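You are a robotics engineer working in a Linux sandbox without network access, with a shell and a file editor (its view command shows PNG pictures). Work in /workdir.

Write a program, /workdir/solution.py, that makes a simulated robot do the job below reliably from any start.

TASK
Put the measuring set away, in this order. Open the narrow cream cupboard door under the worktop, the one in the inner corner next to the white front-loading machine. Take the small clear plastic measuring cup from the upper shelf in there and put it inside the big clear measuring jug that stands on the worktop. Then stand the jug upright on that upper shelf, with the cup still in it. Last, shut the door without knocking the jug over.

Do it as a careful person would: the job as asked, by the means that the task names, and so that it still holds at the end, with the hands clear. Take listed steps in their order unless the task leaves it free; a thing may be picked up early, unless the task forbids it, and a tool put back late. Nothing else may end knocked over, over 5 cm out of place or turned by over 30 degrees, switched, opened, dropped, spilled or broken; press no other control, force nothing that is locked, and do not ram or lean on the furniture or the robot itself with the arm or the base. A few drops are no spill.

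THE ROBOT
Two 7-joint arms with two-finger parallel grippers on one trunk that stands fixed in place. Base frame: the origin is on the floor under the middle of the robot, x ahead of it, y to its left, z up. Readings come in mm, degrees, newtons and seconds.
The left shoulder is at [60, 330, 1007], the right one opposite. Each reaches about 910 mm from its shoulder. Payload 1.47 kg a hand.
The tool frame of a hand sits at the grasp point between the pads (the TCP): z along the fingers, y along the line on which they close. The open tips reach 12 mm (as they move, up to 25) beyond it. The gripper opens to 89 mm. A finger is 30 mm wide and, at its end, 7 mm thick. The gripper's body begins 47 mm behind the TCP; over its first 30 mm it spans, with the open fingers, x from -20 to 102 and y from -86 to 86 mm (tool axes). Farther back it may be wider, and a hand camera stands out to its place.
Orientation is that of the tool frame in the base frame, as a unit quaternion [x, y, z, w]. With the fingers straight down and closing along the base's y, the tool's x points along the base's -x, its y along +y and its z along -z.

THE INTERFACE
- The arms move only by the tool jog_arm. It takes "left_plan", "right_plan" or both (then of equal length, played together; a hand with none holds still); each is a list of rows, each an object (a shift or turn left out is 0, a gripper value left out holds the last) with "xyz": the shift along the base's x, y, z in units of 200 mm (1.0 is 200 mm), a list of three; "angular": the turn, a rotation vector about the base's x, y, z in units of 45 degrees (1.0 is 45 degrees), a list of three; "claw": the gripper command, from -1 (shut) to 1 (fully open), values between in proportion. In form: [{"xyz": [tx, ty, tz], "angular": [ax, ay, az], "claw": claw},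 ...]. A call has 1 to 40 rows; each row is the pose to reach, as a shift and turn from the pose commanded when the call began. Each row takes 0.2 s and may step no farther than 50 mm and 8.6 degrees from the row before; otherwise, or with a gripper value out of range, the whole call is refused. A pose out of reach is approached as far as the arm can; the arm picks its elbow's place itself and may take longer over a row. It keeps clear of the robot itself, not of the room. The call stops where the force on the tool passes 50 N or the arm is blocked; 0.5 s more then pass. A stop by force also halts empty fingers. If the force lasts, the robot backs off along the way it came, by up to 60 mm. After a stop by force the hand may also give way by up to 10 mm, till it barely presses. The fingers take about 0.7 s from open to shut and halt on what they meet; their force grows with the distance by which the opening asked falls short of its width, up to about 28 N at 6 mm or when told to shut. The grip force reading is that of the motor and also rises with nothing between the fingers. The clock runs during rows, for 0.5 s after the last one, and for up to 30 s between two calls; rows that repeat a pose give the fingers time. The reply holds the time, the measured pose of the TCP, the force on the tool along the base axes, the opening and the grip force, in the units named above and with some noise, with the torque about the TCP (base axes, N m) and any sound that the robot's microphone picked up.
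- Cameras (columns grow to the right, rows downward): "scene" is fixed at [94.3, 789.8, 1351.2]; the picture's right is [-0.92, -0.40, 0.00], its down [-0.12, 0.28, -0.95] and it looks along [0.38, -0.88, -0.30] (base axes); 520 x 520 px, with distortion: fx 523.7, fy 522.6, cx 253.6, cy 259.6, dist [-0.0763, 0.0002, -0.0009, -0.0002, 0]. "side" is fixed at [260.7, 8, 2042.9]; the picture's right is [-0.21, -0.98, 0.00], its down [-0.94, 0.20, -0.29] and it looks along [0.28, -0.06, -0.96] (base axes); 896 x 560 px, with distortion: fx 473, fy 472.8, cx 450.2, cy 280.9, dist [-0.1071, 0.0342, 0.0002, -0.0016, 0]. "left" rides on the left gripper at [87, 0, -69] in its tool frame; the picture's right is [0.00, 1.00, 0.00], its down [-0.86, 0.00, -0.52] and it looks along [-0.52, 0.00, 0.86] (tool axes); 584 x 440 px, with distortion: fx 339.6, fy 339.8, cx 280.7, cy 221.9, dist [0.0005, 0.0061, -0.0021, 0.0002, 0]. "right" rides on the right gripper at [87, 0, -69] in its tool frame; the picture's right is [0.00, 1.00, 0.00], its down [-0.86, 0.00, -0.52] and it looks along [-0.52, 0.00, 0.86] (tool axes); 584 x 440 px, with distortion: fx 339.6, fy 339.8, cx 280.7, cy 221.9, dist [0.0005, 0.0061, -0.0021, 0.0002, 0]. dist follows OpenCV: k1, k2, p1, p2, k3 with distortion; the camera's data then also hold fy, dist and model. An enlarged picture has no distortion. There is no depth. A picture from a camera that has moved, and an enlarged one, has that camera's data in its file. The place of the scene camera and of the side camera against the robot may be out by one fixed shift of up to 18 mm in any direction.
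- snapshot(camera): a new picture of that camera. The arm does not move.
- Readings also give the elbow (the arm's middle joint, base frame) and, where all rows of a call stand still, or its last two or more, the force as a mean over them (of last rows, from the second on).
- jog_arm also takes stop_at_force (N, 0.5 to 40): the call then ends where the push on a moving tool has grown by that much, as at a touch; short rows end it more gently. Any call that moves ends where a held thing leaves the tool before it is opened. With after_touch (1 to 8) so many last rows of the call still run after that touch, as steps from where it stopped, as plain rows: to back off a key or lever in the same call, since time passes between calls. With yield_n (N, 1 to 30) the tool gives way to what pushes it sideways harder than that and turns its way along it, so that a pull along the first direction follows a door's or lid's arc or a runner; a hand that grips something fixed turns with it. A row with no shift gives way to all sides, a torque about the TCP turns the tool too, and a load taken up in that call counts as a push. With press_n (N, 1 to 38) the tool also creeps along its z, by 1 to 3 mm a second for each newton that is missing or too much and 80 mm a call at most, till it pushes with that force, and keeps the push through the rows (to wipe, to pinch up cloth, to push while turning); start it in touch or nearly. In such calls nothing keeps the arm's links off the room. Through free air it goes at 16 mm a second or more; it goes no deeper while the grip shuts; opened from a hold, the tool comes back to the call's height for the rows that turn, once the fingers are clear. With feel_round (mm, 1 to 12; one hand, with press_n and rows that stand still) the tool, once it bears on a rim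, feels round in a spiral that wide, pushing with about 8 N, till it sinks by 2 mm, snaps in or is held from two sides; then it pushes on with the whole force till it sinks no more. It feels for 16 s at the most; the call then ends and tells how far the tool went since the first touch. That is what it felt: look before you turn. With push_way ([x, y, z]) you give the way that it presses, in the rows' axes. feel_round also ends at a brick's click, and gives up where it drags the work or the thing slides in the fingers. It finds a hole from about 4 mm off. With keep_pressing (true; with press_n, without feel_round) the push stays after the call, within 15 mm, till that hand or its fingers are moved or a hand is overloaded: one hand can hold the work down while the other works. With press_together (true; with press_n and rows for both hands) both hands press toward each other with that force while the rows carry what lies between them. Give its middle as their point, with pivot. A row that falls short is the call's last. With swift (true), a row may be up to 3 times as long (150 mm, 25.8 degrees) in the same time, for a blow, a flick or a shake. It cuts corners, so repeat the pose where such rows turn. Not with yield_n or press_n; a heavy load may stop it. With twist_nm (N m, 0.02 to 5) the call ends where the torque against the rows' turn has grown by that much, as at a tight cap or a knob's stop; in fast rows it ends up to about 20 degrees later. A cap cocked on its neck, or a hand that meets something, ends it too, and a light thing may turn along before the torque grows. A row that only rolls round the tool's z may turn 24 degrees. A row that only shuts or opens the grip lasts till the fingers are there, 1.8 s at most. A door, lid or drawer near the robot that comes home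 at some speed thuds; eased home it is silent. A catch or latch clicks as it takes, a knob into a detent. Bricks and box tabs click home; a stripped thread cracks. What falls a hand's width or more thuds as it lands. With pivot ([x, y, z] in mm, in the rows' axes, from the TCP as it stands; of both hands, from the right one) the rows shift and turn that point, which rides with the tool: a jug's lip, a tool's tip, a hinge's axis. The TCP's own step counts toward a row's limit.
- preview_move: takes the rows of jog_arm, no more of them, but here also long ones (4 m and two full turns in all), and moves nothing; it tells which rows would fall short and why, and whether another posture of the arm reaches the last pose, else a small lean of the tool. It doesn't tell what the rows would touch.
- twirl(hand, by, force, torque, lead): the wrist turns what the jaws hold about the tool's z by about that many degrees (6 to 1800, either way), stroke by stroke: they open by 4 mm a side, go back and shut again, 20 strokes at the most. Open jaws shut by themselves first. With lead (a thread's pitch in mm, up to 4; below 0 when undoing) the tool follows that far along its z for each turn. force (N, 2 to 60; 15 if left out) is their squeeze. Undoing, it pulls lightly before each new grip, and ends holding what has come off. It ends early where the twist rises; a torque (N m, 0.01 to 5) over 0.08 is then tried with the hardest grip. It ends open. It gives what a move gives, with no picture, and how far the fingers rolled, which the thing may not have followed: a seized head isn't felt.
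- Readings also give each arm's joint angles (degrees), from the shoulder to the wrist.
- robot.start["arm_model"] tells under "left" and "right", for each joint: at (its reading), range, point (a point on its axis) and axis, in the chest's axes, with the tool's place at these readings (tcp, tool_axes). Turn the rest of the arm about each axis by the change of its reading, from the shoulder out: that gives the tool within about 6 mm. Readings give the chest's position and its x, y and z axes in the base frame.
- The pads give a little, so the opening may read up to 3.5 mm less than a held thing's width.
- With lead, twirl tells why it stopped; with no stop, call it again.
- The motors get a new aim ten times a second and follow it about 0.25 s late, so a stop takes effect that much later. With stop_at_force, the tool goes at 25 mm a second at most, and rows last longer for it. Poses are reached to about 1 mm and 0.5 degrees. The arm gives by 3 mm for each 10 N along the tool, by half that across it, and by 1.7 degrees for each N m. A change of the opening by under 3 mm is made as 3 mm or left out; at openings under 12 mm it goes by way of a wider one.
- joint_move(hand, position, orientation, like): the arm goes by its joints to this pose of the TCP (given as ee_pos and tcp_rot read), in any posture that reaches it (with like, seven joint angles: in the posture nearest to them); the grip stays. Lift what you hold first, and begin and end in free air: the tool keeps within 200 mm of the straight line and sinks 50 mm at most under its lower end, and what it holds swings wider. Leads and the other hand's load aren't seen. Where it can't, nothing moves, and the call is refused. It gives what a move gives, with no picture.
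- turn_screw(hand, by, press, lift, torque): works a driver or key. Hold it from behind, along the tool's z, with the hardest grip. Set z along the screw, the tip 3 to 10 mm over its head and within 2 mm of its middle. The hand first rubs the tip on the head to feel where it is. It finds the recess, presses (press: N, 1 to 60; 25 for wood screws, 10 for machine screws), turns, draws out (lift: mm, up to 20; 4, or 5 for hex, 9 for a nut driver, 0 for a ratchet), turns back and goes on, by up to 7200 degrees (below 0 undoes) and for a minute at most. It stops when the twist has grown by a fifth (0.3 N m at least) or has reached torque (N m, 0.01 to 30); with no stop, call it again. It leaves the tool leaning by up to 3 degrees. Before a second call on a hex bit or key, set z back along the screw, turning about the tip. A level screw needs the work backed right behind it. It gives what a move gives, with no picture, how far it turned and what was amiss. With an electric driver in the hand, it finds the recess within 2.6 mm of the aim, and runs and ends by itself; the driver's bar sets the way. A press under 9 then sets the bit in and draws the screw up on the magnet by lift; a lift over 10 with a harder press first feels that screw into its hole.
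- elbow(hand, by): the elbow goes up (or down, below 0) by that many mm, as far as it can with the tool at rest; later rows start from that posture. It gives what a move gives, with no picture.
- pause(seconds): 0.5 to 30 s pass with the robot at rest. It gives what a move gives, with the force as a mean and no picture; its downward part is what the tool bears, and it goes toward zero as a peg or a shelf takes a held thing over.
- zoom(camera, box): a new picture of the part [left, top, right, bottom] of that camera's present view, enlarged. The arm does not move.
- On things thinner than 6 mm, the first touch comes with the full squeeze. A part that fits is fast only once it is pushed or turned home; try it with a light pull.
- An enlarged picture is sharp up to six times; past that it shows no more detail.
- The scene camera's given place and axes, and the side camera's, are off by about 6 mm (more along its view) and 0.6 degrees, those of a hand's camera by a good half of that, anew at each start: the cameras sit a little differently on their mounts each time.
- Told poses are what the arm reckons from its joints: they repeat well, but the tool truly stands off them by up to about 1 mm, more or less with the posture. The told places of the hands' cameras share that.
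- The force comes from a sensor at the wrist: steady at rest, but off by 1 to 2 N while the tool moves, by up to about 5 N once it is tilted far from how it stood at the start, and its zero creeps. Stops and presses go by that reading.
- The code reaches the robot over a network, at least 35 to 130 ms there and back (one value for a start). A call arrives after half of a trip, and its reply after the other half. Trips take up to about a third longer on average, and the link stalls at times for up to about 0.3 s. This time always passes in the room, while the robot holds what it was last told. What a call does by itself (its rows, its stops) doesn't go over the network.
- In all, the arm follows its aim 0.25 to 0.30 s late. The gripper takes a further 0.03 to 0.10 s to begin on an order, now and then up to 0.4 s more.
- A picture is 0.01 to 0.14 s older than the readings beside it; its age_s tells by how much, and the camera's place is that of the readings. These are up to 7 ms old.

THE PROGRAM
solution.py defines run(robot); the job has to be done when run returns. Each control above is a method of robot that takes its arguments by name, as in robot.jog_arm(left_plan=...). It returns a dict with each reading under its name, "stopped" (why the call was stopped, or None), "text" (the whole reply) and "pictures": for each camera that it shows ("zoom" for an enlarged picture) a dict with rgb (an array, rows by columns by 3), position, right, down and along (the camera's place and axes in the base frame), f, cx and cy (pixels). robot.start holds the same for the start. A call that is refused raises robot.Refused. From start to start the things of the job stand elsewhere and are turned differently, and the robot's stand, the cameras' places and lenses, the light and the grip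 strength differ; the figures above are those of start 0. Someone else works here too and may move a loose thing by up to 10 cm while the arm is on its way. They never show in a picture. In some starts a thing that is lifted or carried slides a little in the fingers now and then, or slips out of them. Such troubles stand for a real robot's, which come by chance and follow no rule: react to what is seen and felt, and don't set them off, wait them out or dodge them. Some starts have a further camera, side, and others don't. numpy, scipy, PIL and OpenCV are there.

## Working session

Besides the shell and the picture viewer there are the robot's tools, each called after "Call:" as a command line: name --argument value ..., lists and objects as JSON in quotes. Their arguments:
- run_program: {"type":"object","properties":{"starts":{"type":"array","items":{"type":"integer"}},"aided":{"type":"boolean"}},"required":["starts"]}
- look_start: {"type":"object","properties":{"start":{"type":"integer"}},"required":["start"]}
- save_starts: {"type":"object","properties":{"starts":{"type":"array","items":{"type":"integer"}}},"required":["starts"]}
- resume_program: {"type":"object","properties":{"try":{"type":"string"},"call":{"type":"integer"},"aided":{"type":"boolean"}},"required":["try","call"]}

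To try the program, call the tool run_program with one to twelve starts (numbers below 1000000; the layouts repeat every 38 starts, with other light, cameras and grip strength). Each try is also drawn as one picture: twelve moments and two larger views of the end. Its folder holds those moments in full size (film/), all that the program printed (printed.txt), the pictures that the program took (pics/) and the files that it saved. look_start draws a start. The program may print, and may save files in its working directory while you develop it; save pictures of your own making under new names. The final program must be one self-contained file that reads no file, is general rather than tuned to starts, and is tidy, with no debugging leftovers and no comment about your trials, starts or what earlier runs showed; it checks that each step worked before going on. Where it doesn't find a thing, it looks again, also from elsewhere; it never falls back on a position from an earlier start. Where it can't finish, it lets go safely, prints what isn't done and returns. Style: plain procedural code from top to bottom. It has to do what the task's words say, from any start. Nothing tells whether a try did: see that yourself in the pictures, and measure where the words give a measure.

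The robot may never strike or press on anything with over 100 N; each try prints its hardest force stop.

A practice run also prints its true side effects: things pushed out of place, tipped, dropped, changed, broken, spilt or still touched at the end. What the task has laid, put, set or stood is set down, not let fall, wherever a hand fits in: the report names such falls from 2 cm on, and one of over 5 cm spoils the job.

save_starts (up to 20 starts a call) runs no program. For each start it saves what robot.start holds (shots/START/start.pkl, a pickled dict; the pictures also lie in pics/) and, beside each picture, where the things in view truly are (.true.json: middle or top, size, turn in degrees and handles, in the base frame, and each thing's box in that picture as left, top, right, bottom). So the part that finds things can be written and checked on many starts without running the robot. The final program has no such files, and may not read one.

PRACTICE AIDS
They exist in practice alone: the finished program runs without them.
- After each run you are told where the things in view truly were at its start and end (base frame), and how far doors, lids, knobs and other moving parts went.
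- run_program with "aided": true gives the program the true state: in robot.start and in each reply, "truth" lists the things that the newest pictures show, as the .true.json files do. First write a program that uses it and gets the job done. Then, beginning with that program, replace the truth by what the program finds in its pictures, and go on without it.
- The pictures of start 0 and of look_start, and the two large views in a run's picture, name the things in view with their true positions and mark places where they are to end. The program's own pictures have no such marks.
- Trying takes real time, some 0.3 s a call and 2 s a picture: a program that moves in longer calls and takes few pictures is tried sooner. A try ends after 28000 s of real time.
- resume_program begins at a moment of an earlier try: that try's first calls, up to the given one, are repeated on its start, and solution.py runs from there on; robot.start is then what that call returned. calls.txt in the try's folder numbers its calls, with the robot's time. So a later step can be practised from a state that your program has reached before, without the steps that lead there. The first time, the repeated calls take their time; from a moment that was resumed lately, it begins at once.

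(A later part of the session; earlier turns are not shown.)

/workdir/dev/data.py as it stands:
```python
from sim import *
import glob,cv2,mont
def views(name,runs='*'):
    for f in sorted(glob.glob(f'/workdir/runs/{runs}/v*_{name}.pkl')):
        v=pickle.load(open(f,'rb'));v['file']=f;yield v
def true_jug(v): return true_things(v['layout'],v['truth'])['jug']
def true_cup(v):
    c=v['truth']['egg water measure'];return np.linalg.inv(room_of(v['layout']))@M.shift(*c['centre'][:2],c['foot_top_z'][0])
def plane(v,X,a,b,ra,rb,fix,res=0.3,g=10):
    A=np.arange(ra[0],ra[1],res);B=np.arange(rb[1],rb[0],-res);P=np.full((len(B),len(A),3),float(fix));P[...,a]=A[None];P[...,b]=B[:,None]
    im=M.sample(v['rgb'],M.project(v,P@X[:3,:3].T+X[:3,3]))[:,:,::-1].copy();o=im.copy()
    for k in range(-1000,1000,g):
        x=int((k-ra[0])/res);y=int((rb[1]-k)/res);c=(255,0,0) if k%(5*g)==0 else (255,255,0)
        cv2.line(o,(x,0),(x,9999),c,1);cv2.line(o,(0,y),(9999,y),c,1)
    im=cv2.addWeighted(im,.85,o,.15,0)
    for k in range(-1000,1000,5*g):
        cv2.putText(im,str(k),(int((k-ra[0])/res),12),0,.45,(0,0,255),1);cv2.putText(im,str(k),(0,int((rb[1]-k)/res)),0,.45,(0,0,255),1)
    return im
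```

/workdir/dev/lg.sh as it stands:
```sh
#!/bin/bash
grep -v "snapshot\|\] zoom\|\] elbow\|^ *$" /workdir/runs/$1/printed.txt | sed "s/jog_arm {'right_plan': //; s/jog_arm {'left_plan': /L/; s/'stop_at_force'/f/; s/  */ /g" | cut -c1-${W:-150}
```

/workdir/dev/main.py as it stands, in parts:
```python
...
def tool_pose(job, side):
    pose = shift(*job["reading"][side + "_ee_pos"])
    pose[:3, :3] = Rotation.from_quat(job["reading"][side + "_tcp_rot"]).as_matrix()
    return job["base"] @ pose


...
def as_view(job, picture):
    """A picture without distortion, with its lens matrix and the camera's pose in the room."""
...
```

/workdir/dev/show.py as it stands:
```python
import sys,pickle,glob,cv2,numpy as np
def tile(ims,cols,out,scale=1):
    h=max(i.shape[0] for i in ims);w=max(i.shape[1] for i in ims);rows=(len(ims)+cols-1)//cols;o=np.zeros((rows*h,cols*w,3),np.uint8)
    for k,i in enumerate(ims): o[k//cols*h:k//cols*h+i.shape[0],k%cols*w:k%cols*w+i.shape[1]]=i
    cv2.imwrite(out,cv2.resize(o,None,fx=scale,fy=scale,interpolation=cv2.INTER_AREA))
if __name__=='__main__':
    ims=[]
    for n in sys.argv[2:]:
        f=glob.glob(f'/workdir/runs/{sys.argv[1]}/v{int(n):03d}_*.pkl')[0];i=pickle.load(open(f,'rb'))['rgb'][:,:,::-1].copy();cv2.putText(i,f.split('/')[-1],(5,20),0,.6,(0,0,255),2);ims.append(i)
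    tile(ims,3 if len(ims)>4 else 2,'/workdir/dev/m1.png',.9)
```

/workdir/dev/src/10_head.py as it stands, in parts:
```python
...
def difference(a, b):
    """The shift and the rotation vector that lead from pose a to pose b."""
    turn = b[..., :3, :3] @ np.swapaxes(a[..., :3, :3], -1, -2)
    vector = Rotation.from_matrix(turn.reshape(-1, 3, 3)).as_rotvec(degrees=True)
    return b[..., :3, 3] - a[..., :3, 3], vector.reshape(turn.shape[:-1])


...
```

```bash
cd /workdir/dev; for s in 4 11 5 15; do echo "== $s"; W=135 ./lg.sh 025_start$s | grep "EVENT\|in hand\|RESULT\|f: 7\|f: 2.5\|cupnear\|heldjug\|inhand\|heard\|STOP" | sed 's/STOP stopped in row.*/STOP/; s/yaw 45 //; s/TRUE //'; done
```

```text
== 4
cupnear jug [ 123.2 -227.3 936. ] yaw -118 tilt 0 | cup [ 148.5 -123. 533. ] tilt 0
 [48] 20, f: 2.5} t 120.2 p [ 256. -697.1 987.3] F [-0.5 -0.1 0.5] gap 43.7 STOP
cupnear jug [ 123.2 -227.3 936. ] yaw -118 tilt 0 | cup [ 260.9 -700.7 936. ] tilt 0
cupnear jug [ 123.2 -227.3 936. ] yaw -118 tilt 0 | cup [ 260.9 -700.7 936. ] tilt 0
 [83] 29, f: 2.5} t 199.6 p [ 124.2 -225.7 1040.3] F [ 0.2 0.1 -0.1] gap 16.0 STOP
cupnear jug [ 122.4 -228. 936. ] yaw -117 tilt 0 | cup [ 124.5 -226.3 940. ] tilt 0
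heldjug jug [ 24. -177.9 609. ] yaw -155 tilt 7 | cup [ 24. -178.2 618. ] tilt 7
 [119] 18, f: 7} t 286.3 p [ 82.2 -208.9 617.8] F [-0.2 0.1 -0.4] gap 21.7 STOP
 [135] 16, f: 10} t 325.1 p [ -28.6 -269.5 860.4] F [-0.6 -0.3 0. ] gap 0.0 STOP
RESULT True
== 11
heldjug jug [ 44.2 -268.5 1009. ] yaw -170 tilt 1
 [36] 20, f: 7} t 88.6 p [ 15.4 -316.5 1060.3] F [-0.6 0.6 0.5] gap 7.6 STOP
inhand jug [ 18.6 -114.1 635. ] yaw -151 tilt 180
 in hand off by [-1.3 -3.9 2.9] [0.1 1.7 2.9]
inhand jug [100.8 -78.5 618. ] yaw -146 tilt 180
 in hand off by [-1.2 1.4 2.2] [-0. 1.5 -0.9]
 [60] 5, f: 2.5} t 144.4 p [ 23. -131.6 653.8] F [-0.3 0.1 -1.9] gap 21.6 
inhand jug [105.5 -73.3 539. ] yaw -145 tilt 172 | cup [118.8 -49.5 533. ] tilt 0
 in hand off by [-2. 0.9 2.6] [ 0.1 1.5 -0.7]
inhand jug [ 92.5 -172.5 612. ] yaw -162 tilt 177 | cup [ 90.5 -141.4 533. ] tilt 0
 in hand off by [-1.3 0.4 3.1] [-0. 1.7 0.2]
heldjug jug [ 43.4 -314.2 977. ] yaw 167 tilt 12 | cup [ 90.5 -141.4 533. ] tilt 0
 [73] 20, f: 7} t 175.5 p [ -58.2 -290.7 990.9] F [0.1 1.5 0. ] gap 21.6 STOP
cupnear jug [ 43.3 -316. 936. ] yaw 166 tilt 0 | cup [ 90.5 -141.4 533. ] tilt 0
EVENT moved cup 35
cupnear jug [ 43.3 -316. 936. ] yaw 166 tilt 0 | cup [ 90.5 -141.4 533. ] tilt 0
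 [111] 20, f: 2.5} t 254.5 p [ 216.9 -695.4 976.2] F [0.1 0.5 0.2] gap 41.9 STOP
cupnear jug [ 43.3 -316. 936. ] yaw 166 tilt 0 | cup [ 219.2 -697.2 936. ] tilt 0
cupnear jug [ 43.3 -316. 936. ] yaw 166 tilt 0 | cup [ 219.2 -697.2 936. ] tilt 0
 [136] 29, f: 2.5} t 300.0 p [ 45.6 -316.9 1023.8] F [-0.3 0.8 0.1] gap 16.0 STOP
cupnear jug [ 41.9 -316. 936. ] yaw 166 tilt 0 | cup [ 43.8 -316.8 940. ] tilt 0
heldjug jug [ 52.8 -246.7 621. ] yaw 174 tilt 0 | cup [ 55.9 -248.2 626. ] tilt 0
 [168] 18, f: 7} t 366.4 p [ 71.8 -170.4 627.9] F [0.1 0.8 0.5] gap 22.0 STOP
 [182] 13, f: 10} t 399.4 p [ -28.8 -229.7 838.8] F [-0.9 0.2 0.5] gap 0.0 STOP
RESULT True
== 5
heldjug jug [ 100.3 -309.4 1010. ] yaw 148 tilt 1
 [30] 20, f: 7} t 76.8 p [ 57.3 -342.9 1061.2] F [ 0.1 -0.2 0.2] gap 9.2 STOP
inhand jug [ 52.4 -116.4 606. ] yaw -145 tilt 169
 in hand off by [ 3.8 0.6 -5.6] [ 0.1 -2.5 0.4]
inhand jug [ 267.7 -116.9 593. ] yaw -160 tilt 172 | cup [ 295.6 -106.1 533. ] tilt 0
 in hand off by [-0.7 -0.1 0.3] [0. 0.7 0.1]
 [63] 6, f: 2.5} t 154.2 p [ 189.9 -145.7 653.4] F [-0.1 -0.5 -1.9] gap 21.6 
inhand jug [ 284.7 -109.8 541. ] yaw -160 tilt 172 | cup [ 295.6 -106.1 533. ] tilt 0
 in hand off by [-3.2 0.4 3.5] [ 0. 2. -0.1]
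inhand jug [ 135.7 -180.8 594. ] yaw -155 tilt 171 | cup [ 174.7 -160.5 533. ] tilt 0
 in hand off by [ 3. 0.3 -2.2] [-0.1 -1.8 -0.3]
heldjug jug [ 94.5 -329.8 1010. ] yaw 173 tilt 1 | cup [ 174.7 -160.5 533. ] tilt 0
 [78] 20, f: 7} t 189.5 p [ -8.1 -317. 988.7] F [-0.3 -0.7 -0.4] gap 21.6 STOP
cupnear jug [ 98.8 -329.7 936. ] yaw 173 tilt 0 | cup [ 174.7 -160.5 533. ] tilt 0
EVENT moved cup 17
 [105] 20, f: 2.5} t 244.0 p [ 32.9 -221.3 991.2] F [ 0.1 -0.1 0.4] gap 44.9 STOP
cupnear jug [ 98.8 -329.7 936. ] yaw 173 tilt 0 | cup [ 34.6 -224.2 936. ] tilt 0
cupnear jug [ 98.8 -329.7 936. ] yaw 173 tilt 0 | cup [ 34.6 -224.2 936. ] tilt 0
 [128] 29, f: 2.5} t 287.8 p [ 100.8 -329.9 1039.9] F [ 0.5 -0.5 -0.6] gap 16.0 STOP
cupnear jug [ 98. -330.8 936. ] yaw 172 tilt 0 | cup [ 70.7 -340.8 940. ] tilt 1
EVENT moved cup 32
heldjug jug [ 8.5 -166.6 639. ] yaw -164 tilt 0 | cup [ -12.7 -186.7 643. ] tilt 0
 [153] 18, f: 7} t 347.1 p [ 82.2 -170.1 615.6] F [ 0.6 -0. 0.2] gap 21.6 STOP
 [164] 14, f: 10} t 375.2 p [ -30.9 -233.7 846.4] F [-0.6 -0.5 0.1] gap 0.0 STOP
RESULT True
== 15
inhand jug [ -46.8 -273.9 642. ] yaw -178 tilt 166 | cup [ 208.6 -318.9 533. ] tilt 0
 in hand off by [-9.2 -3.5 16.5] [-0.3 9.7 1.7]
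inhand jug [ 196.3 -292.6 617. ] yaw 160 tilt 174 | cup [ 208.6 -318.9 533. ] tilt 0
 in hand off by [-2.4 0.7 3.3] [ 0. 1.7 -0.2]
 [37] 5, f: 2.5} t 98.3 p [ 101.3 -258.7 713.4] F [-0.6 0.4 -0.5] gap 21.6 STOP
heldjug jug [ 42.9 -263.2 1010. ] yaw -172 tilt 1 | cup [ 208.6 -318.9 533. ] tilt 0
 [45] 20, f: 7} t 122.2 p [ -62.2 -277. 990.8] F [-0.4 -0.1 -0.5] gap 21.6 STOP
inhand jug [ 45.6 -217.6 644. ] yaw -170 tilt 169 | cup [ 207.9 -319.6 533. ] tilt 0
 in hand off by [ 3.2 -1.9 -1.6] [-0.2 -1. 0.8]
inhand jug [ 207. -291.6 621. ] yaw 176 tilt 168 | cup [ 207.9 -319.6 533. ] tilt 0
 in hand off by [ 0.2 0.5 -0.2] [ 0.1 -0.2 -0.4]
 [68] 6, f: 2.5} t 183.8 p [ 99.6 -282.8 659.5] F [-0.4 0.1 -0.4] gap 21.6 
inhand jug [ 199.2 -290.9 547. ] yaw 176 tilt 173 | cup [ 207.2 -318.9 533. ] tilt 0
 in hand off by [-0.3 0.4 -0.4] [ 0.1 -0. -0.5]
inhand jug [ 163.2 -229.5 623. ] yaw 175 tilt 168 | cup [ 157.7 -259.5 533. ] tilt 0
 in hand off by [-0.9 0.9 0.6] [-0. 0.5 0.1]
heldjug jug [ 59.2 -325.1 1011. ] yaw 175 tilt 3 | cup [ 157.7 -259.5 533. ] tilt 0
 [81] 20, f: 7} t 216.0 p [ -43.2 -315.4 986.4] F [-0.4 0. -0.7] gap 21.6 STOP
cupnear jug [ 67. -324.5 936. ] yaw 174 tilt 0 | cup [ 157.7 -259.5 533. ] tilt 0
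EVENT moved cup 30
 [106] 20, f: 2.5} t 268.6 p [ 254.7 -568.4 991.7] F [-0.4 0.4 1.2] gap 44.5 STOP
cupnear jug [ 67. -324.5 936. ] yaw 174 tilt 0 | cup [ 256.7 -569.2 936. ] tilt 0
cupnear jug [ 67. -324.5 936. ] yaw 174 tilt 0 | cup [ 256.7 -569.2 936. ] tilt 0
 [128] 29, f: 2.5} t 306.2 p [ 69.2 -324.5 1022.6] F [ 0.3 -0. -0.1] gap 16.1 STOP
cupnear jug [ 66.3 -325.2 936. ] yaw 174 tilt 0 | cup [ 68.6 -326. 940. ] tilt 0
heldjug jug [ 1.3 -236.6 547. ] yaw -148 tilt 36 | cup [ 4.9 -234.1 556. ] tilt 37
 [158] 19, f: 7} t 378.3 p [ 77.2 -213.5 695.3] F [-0.4 -0.1 -1.6] gap 22.1 STOP
heldjug jug [ 45.8 -256. 972. ] yaw -177 tilt 15 | cup [ 67.9 -256. 978. ] tilt 15
 [177] 20, f: 7} t 412.1 p [ -57. -259.8 1060.7] F [-0.8 0.3 -1. ] gap 22.1 STOP
EVENT moved jug 16
heldjug jug [ 16.8 -228.5 625. ] yaw -153 tilt 2 | cup [ 16.3 -221.3 619. ] tilt 83
 [198] 18, f: 7} t 454.6 p [ 74. -202.7 628.3] F [-0.2 0.5 0.5] gap 22.1 STOP
 [211] 16, f: 10} t 487.6 p [ -31.1 -270.5 854.5] F [-0.6 0.1 1.2] gap 0.0 STOP
RESULT True
```

```bash
cd /workdir/dev; W=130 ./lg.sh 025_start15 | sed -n '/\[13[2-9]\]/,/\[199\]/p' | sed 's/STOP stopped in row.*/STOP/; s/yaw 45 //; s/TRUE //'; ls ../runs/025_start15 | grep "^v" | tr '\n' ' '; ls ../runs/025_start5 | grep "^v" | tr '\n' ' '
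```

```text
 [132] 1} t 321.6 p [ 69.2 -324.3 1194.3] F [-0.2 0.1 -0.1] gap 47.6 
 [133] 23} t 326.8 p [-119.4 -463.4 1271.7] F [-0.2 -0.4 0. ] gap 47.6 
 [135] 17} t 332.6 p [ 132.7 -178.8 1267.9] F [-0.4 -0.1 0.6] gap 47.6 
 [136] 20} t 337.2 p [-318.3 -2.4 1005.2] F [-0.6 -0.6 -0.4] gap 47.6 
 [138] 21} t 343.1 p [ 116.4 -259.6 1251.7] F [-0.6 -0.1 0.1] gap 47.6 
 [140] 10} t 346.7 p [ -35.1 -315.4 1125.8] F [-0.1 0.1 0.8] gap 47.6 
 [142] 3} t 348.8 p [ -34.4 -314.3 1125.8] F [-0.4 0.1 0.6] gap 47.6 
 [143] 1} t 349.7 p [ -34.3 -314.5 1126. ] F [-0.2 0.1 0.8] gap 47.6 
jugnear jug [ 66.3 -325.2 936. ] yaw 174 tilt 0 | cup [ 68.6 -326. 940. ] tilt 0
 [145] 1} t 350.5 p [ -35.5 -314.9 1125.9] F [-0.1 0.1 0.4] gap 47.6 
 [146] 6, f: 4} t 354.9 p [ -36.3 -315.7 1031.2] F [-0.4 0.2 0.6] gap 47.6 
 [147] 1} t 356.1 p [ -36.3 -315.8 1031.2] F [-0.7 -0.1 0.7] gap 22.1 
 [148] 9} t 358.4 p [ -35. -315.3 1126.9] F [-0.4 0. -1.3] gap 22.1 
 [149] 1} t 359.1 p [ -34.6 -314.7 1125.5] F [-0.1 -0.1 -1.4] gap 22.1 
 [150] 3} t 360.9 p [ -41.4 -297.8 1116.8] F [-0.4 0. -1.3] gap 22.1 
 route right 399 ([44, 35, 34, 34], 993) 1.9
 [151] 7} t 364.9 p [-139.3 -274.9 1158. ] F [-0.3 0.3 -1.6] gap 22.1 
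 [152] 17} t 368.8 p [-266.2 -231.2 810.2] F [-0.4 -0.1 -1. ] gap 22.1 
 [154] 10} t 372.5 p [-102.5 -208. 725.6] F [-0.6 0. -1.7] gap 22.1 
 [155] 6} t 374.3 p [ -74. -283.1 726.4] F [-0.8 -0.2 -1.4] gap 22.1 
heldjug jug [ 1.3 -236.6 547. ] yaw -148 tilt 36 | cup [ 4.9 -234.1 556. ] tilt 37
 expected [ 12.7 -228.2 631.1]
 [157] 11} t 377.2 p [ 77.7 -213.2 696.8] F [-2.3 -0.8 7.8] gap 22.1 
 [158] 19, f: 7} t 378.3 p [ 77.2 -213.5 695.3] F [-0.4 -0.1 -1.6] gap 22.1 STOP
 [159] 15} t 381.9 p [ -72.7 -283. 727.4] F [-0.1 0. -1.5] gap 22.1 
 [160] 4} t 384.6 p [ -71.5 -247.6 707.4] F [-0.5 -0.1 -1.6] gap 22.1 
 route right 1085 ([25, 29, 36, 28, 34, 34], 1312) 2.9
 [161] 11} t 391.0 p [-265.9 -232.7 810.7] F [-0.3 0. -0.9] gap 22.1 
 [163] 8} t 394.1 p [-221.4 -215.9 940.6] F [-0.5 -0.1 -1.5] gap 22.1 
 [165] 5} t 396.6 p [-244.9 -225.5 989.3] F [-0.1 0. -1.3] gap 22.1 
 [168] 6} t 400.2 p [-217.2 -262.3 1045.4] F [-0.4 0.1 -1.2] gap 22.1 
 [170] 6} t 402.9 p [-162.8 -206.3 1085.9] F [-0.5 0.1 -1.3] gap 22.1 
 [173] 8} t 407.2 p [ -55.3 -261.1 1107.4] F [-0.5 0.2 -1. ] gap 22.1 
heldjug jug [ 45.8 -256. 972. ] yaw -177 tilt 15 | cup [ 67.9 -256. 978. ] tilt 15
 expected [ 46.4 -255.7 1011.5]
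 [176] 1} t 409.1 p [ -55.7 -260.6 1106.6] F [-0.4 0.1 -1.2] gap 22.1 
 [177] 20, f: 7} t 412.1 p [ -57. -259.8 1060.7] F [-0.8 0.3 -1. ] gap 22.1 STOP
 [178] 1} t 413.0 p [ -56. -260.4 1061.3] F [-0.5 0.2 0.5] gap 47.6 
 [179] 5} t 414.6 p [ -55.3 -259.9 1106.7] F [-0.3 0.1 0.4] gap 47.6 
jugnear jug [ 30.2 -256.1 936. ] yaw -177 tilt 0 | cup [ 31.1 -264.5 927. ] tilt 85
EVENT moved jug 16
 route right 472 ([38, 35, 34, 34], 1084) 1.8
 [181] 6} t 418.5 p [ -62.5 -335.7 1131. ] F [-0.3 0.3 0.6] gap 47.6 
 route right 141 ([31], 161) 0.2
 [182] 6} t 420.5 p [ -71.5 -260.9 1125.7] F [-0.4 0.1 0.5] gap 47.6 
 [183] 1} t 421.4 p [ -72. -260.6 1125.8] F [-0.4 0. 0.6] gap 47.6 
jugnear jug [ 30.2 -256.1 936. ] yaw -177 tilt 0 | cup [ 31.1 -264.5 927. ] tilt 85
 [185] 1} t 422.2 p [ -71.7 -260.4 1126.5] F [-0.3 0.1 0.4] gap 47.6 
 [186] 6, f: 4} t 426.7 p [ -72.1 -260.6 1031.4] F [-0.3 0.1 0.6] gap 47.6 
 [187] 1} t 427.9 p [ -71.8 -260.6 1031.7] F [-0.4 -0.1 0.8] gap 22.1 
 [188] 9} t 430.4 p [ -71.9 -261.3 1126.5] F [-0.3 0. -1.2] gap 22.1 
 [189] 1} t 431.2 p [ -71.7 -260.5 1125.7] F [-0.5 0.1 -1. ] gap 22.1 
 [190] 5} t 433.2 p [ -54.4 -316.1 1113.9] F [-0.2 0.2 -1.3] gap 22.1 
 route right 414 ([32, 35, 31], 1010) 1.9
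 [191] 7} t 437.4 p [-138.7 -275.2 1157.6] F [-0.3 -0.3 -1.2] gap 22.1 
 [193] 17} t 442.5 p [-266.5 -232.4 810.4] F [-0.2 0.1 -1.2] gap 22.1 
 [195] 11} t 447.1 p [ -74.2 -273.3 727. ] F [-0.4 -0.1 -1.6] gap 22.1 
heldjug jug [ 16.8 -228.5 625. ] yaw -153 tilt 2 | cup [ 16.3 -221.3 619. ] tilt 83
 expected [ 17.7 -228.4 631.4]
 [197] 11} t 450.9 p [ 72.1 -202.7 690.8] F [-0.3 0.3 -1.4] gap 22.1 
 [198] 18, f: 7} t 454.6 p [ 74. -202.7 628.3] F [-0.2 0.5 0.5] gap 22.1 STOP
 [199] 1} t 455.7 p [ 72.8 -202.8 628.5] F [-0.4 -0.1 0.4] gap 48.4 
v023_jugnear.pkl v034_inhand.pkl v036_inhand.pkl v043_heldjug.pkl v048_jugnear.pkl v055_jugnear.pkl v065_inhand.pkl v067_inhand.pkl v069_inhand.pkl v071_inhand.pkl v079_heldjug.pkl v084_jugnear.pkl v091_cupnear.pkl v104_heldcup.pkl v109_cupnear.pkl v116_cupnear.pkl v125_jugnear.pkl v126_heldcup.pkl v131_cupnear.pkl v144_jugnear.pkl v156_heldjug.pkl v175_heldjug.pkl v180_jugnear.pkl v184_jugnear.pkl v196_heldjug.pkl v201_jugnear.pkl v021_jugnear.pkl v028_heldjug.pkl v033_jugnear.pkl v041_jugnear.pkl v060_inhand.pkl v062_inhand.pkl v064_inhand.pkl v066_inhand.pkl v076_heldjug.pkl v081_jugnear.pkl v089_cupnear.pkl v103_heldcup.pkl v108_cupnear.pkl v114_cupnear.pkl v125_jugnear.pkl v126_heldcup.pkl v131_cupnear.pkl v139_jugnear.pkl v151_heldjug.pkl v156_jugnear.pkl 
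```

```bash
cd /workdir/dev; python show.py 025_start15 23 34 36 69 71 43 156 175 201; cp m1.png m2.png; python show.py 025_start5 60 62 64 21 33 125 131 139 156
```

```text
(no output)
```

View /workdir/dev/m2.png

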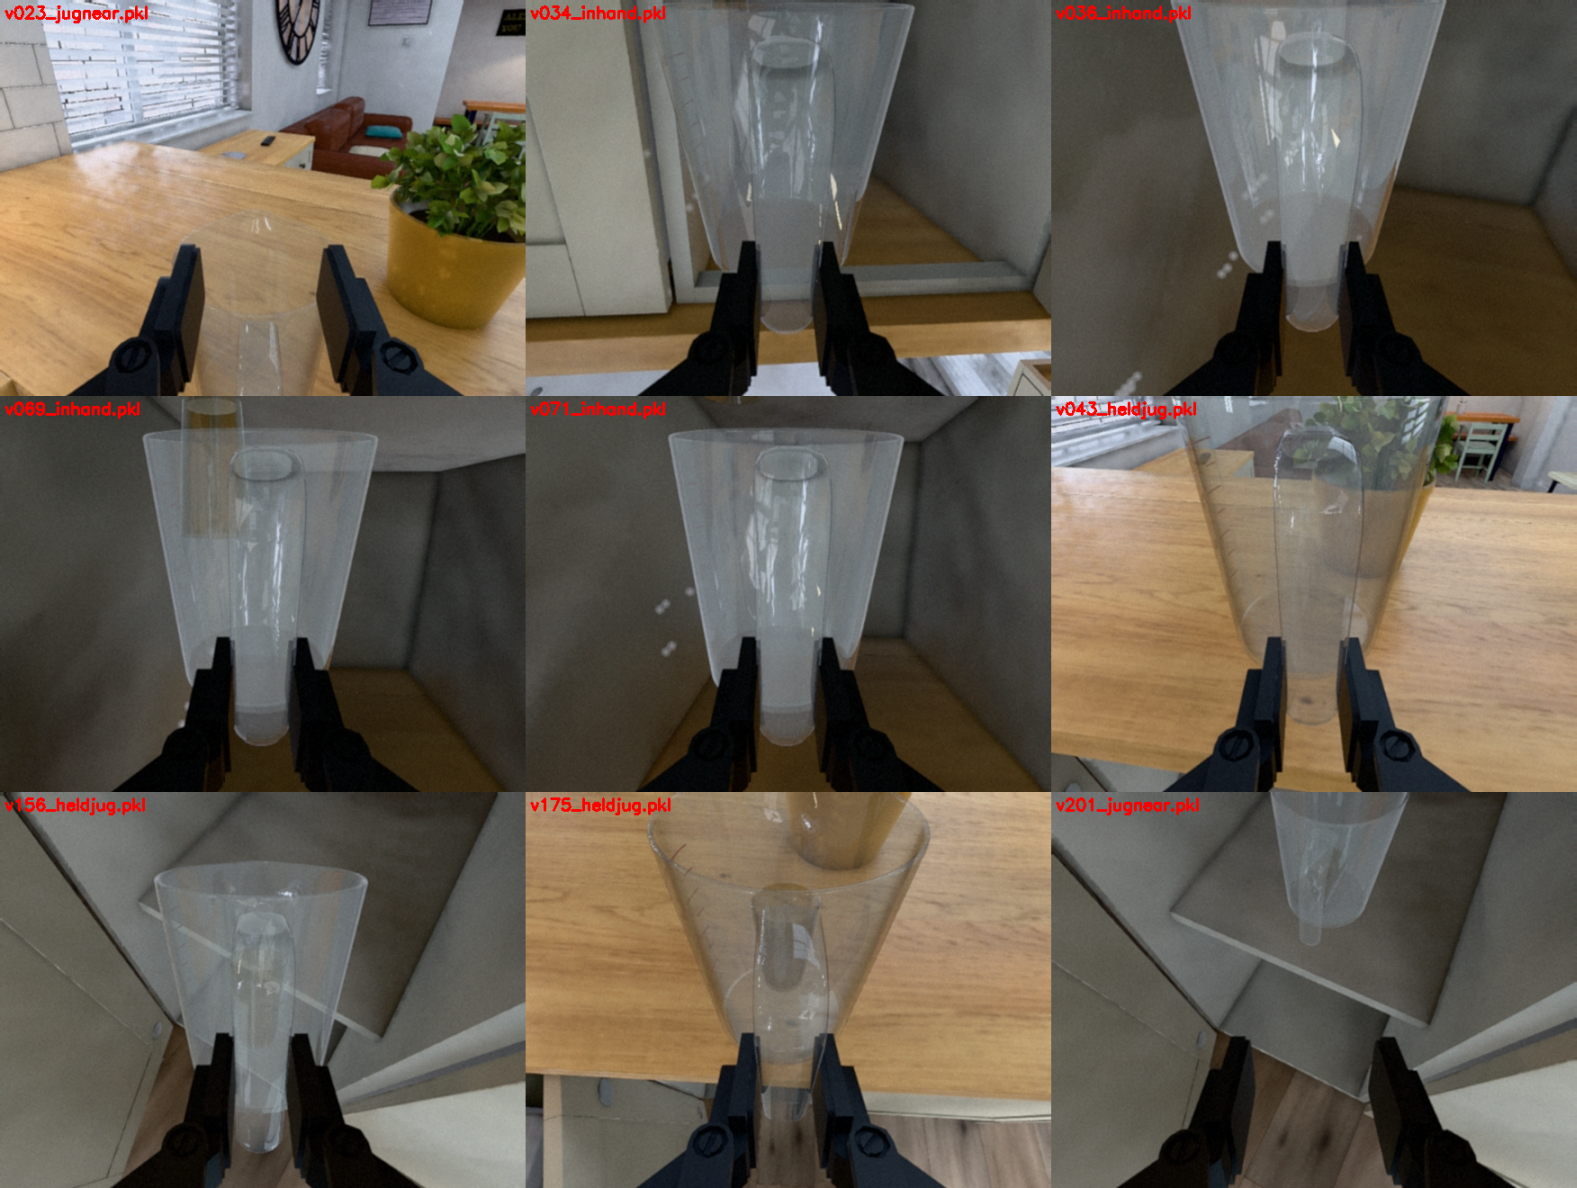

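View /workdir/dev/m1.png

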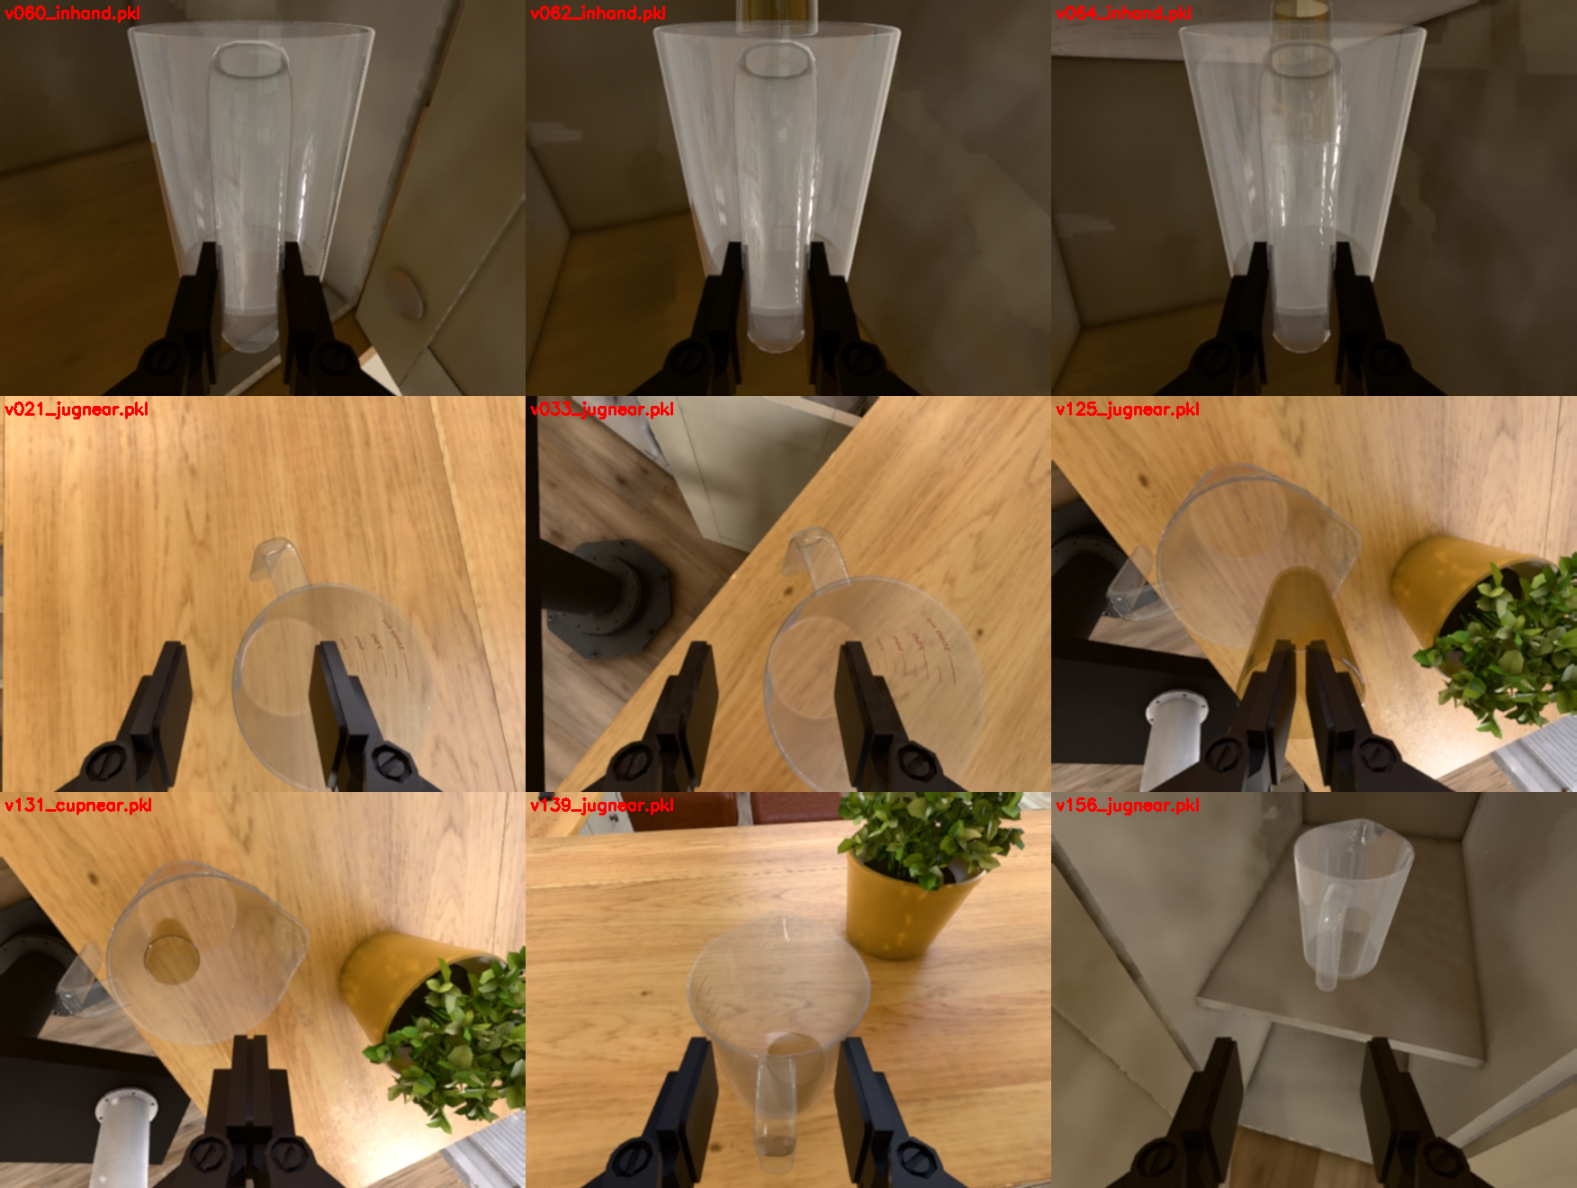

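```bash
cd /workdir/dev; cat > c1.py <<'EOF'
from data import *
import show
np.set_printoptions(precision=2,suppress=True,linewidth=200)
ims=[];acc=0;rel=[]
K=np.array([[1020,0,600],[0,1020,0],[0,0,1.]])
for s in range(40):
    st=pickle.load(open(f'/workdir/shots/{s}/start.pkl','rb'));job={'base':np.eye(4),'reading':st}
    for h in M.SIDES:
        v=M.as_view(job,st['pictures'][h]);C=np.linalg.inv(M.tool_pose(job,h))@v['pose'];rel.append(np.r_[C[:3,3],M.difference(M.CAMERA,C)[1],v['lens'][0,0],v['lens'][:2,2],v['rgb'].shape[:2],st[h+'_finger_gap']])
        im=cv2.warpPerspective(v['rgb'],K@np.linalg.inv(v['lens']),(1200,640));acc=acc+im.astype(float)
        if s<6: ims.append(v['rgb'][:,:,::-1])
rel=np.array(rel);print(rel.mean(0),rel.std(0),sep='\n')
cv2.imwrite('m2.png',(acc/80)[:,:,::-1]);show.tile(ims,4,'m1.png',.65)
EOF
python c1.py
```

```text
[ 86.86  -0.01 -69.59   0.    -0.    -0.01 339.6  280.7  221.9  440.   584.    88.78]
[0.85 0.76 1.08 0.07 0.06 0.06 0.   0.   0.   0.   0.   0.07][ WARN:0@1.229] global loadsave.cpp:1063 imwrite_ Unsupported depth image for selected encoder is fallbacked to CV_8U.
```

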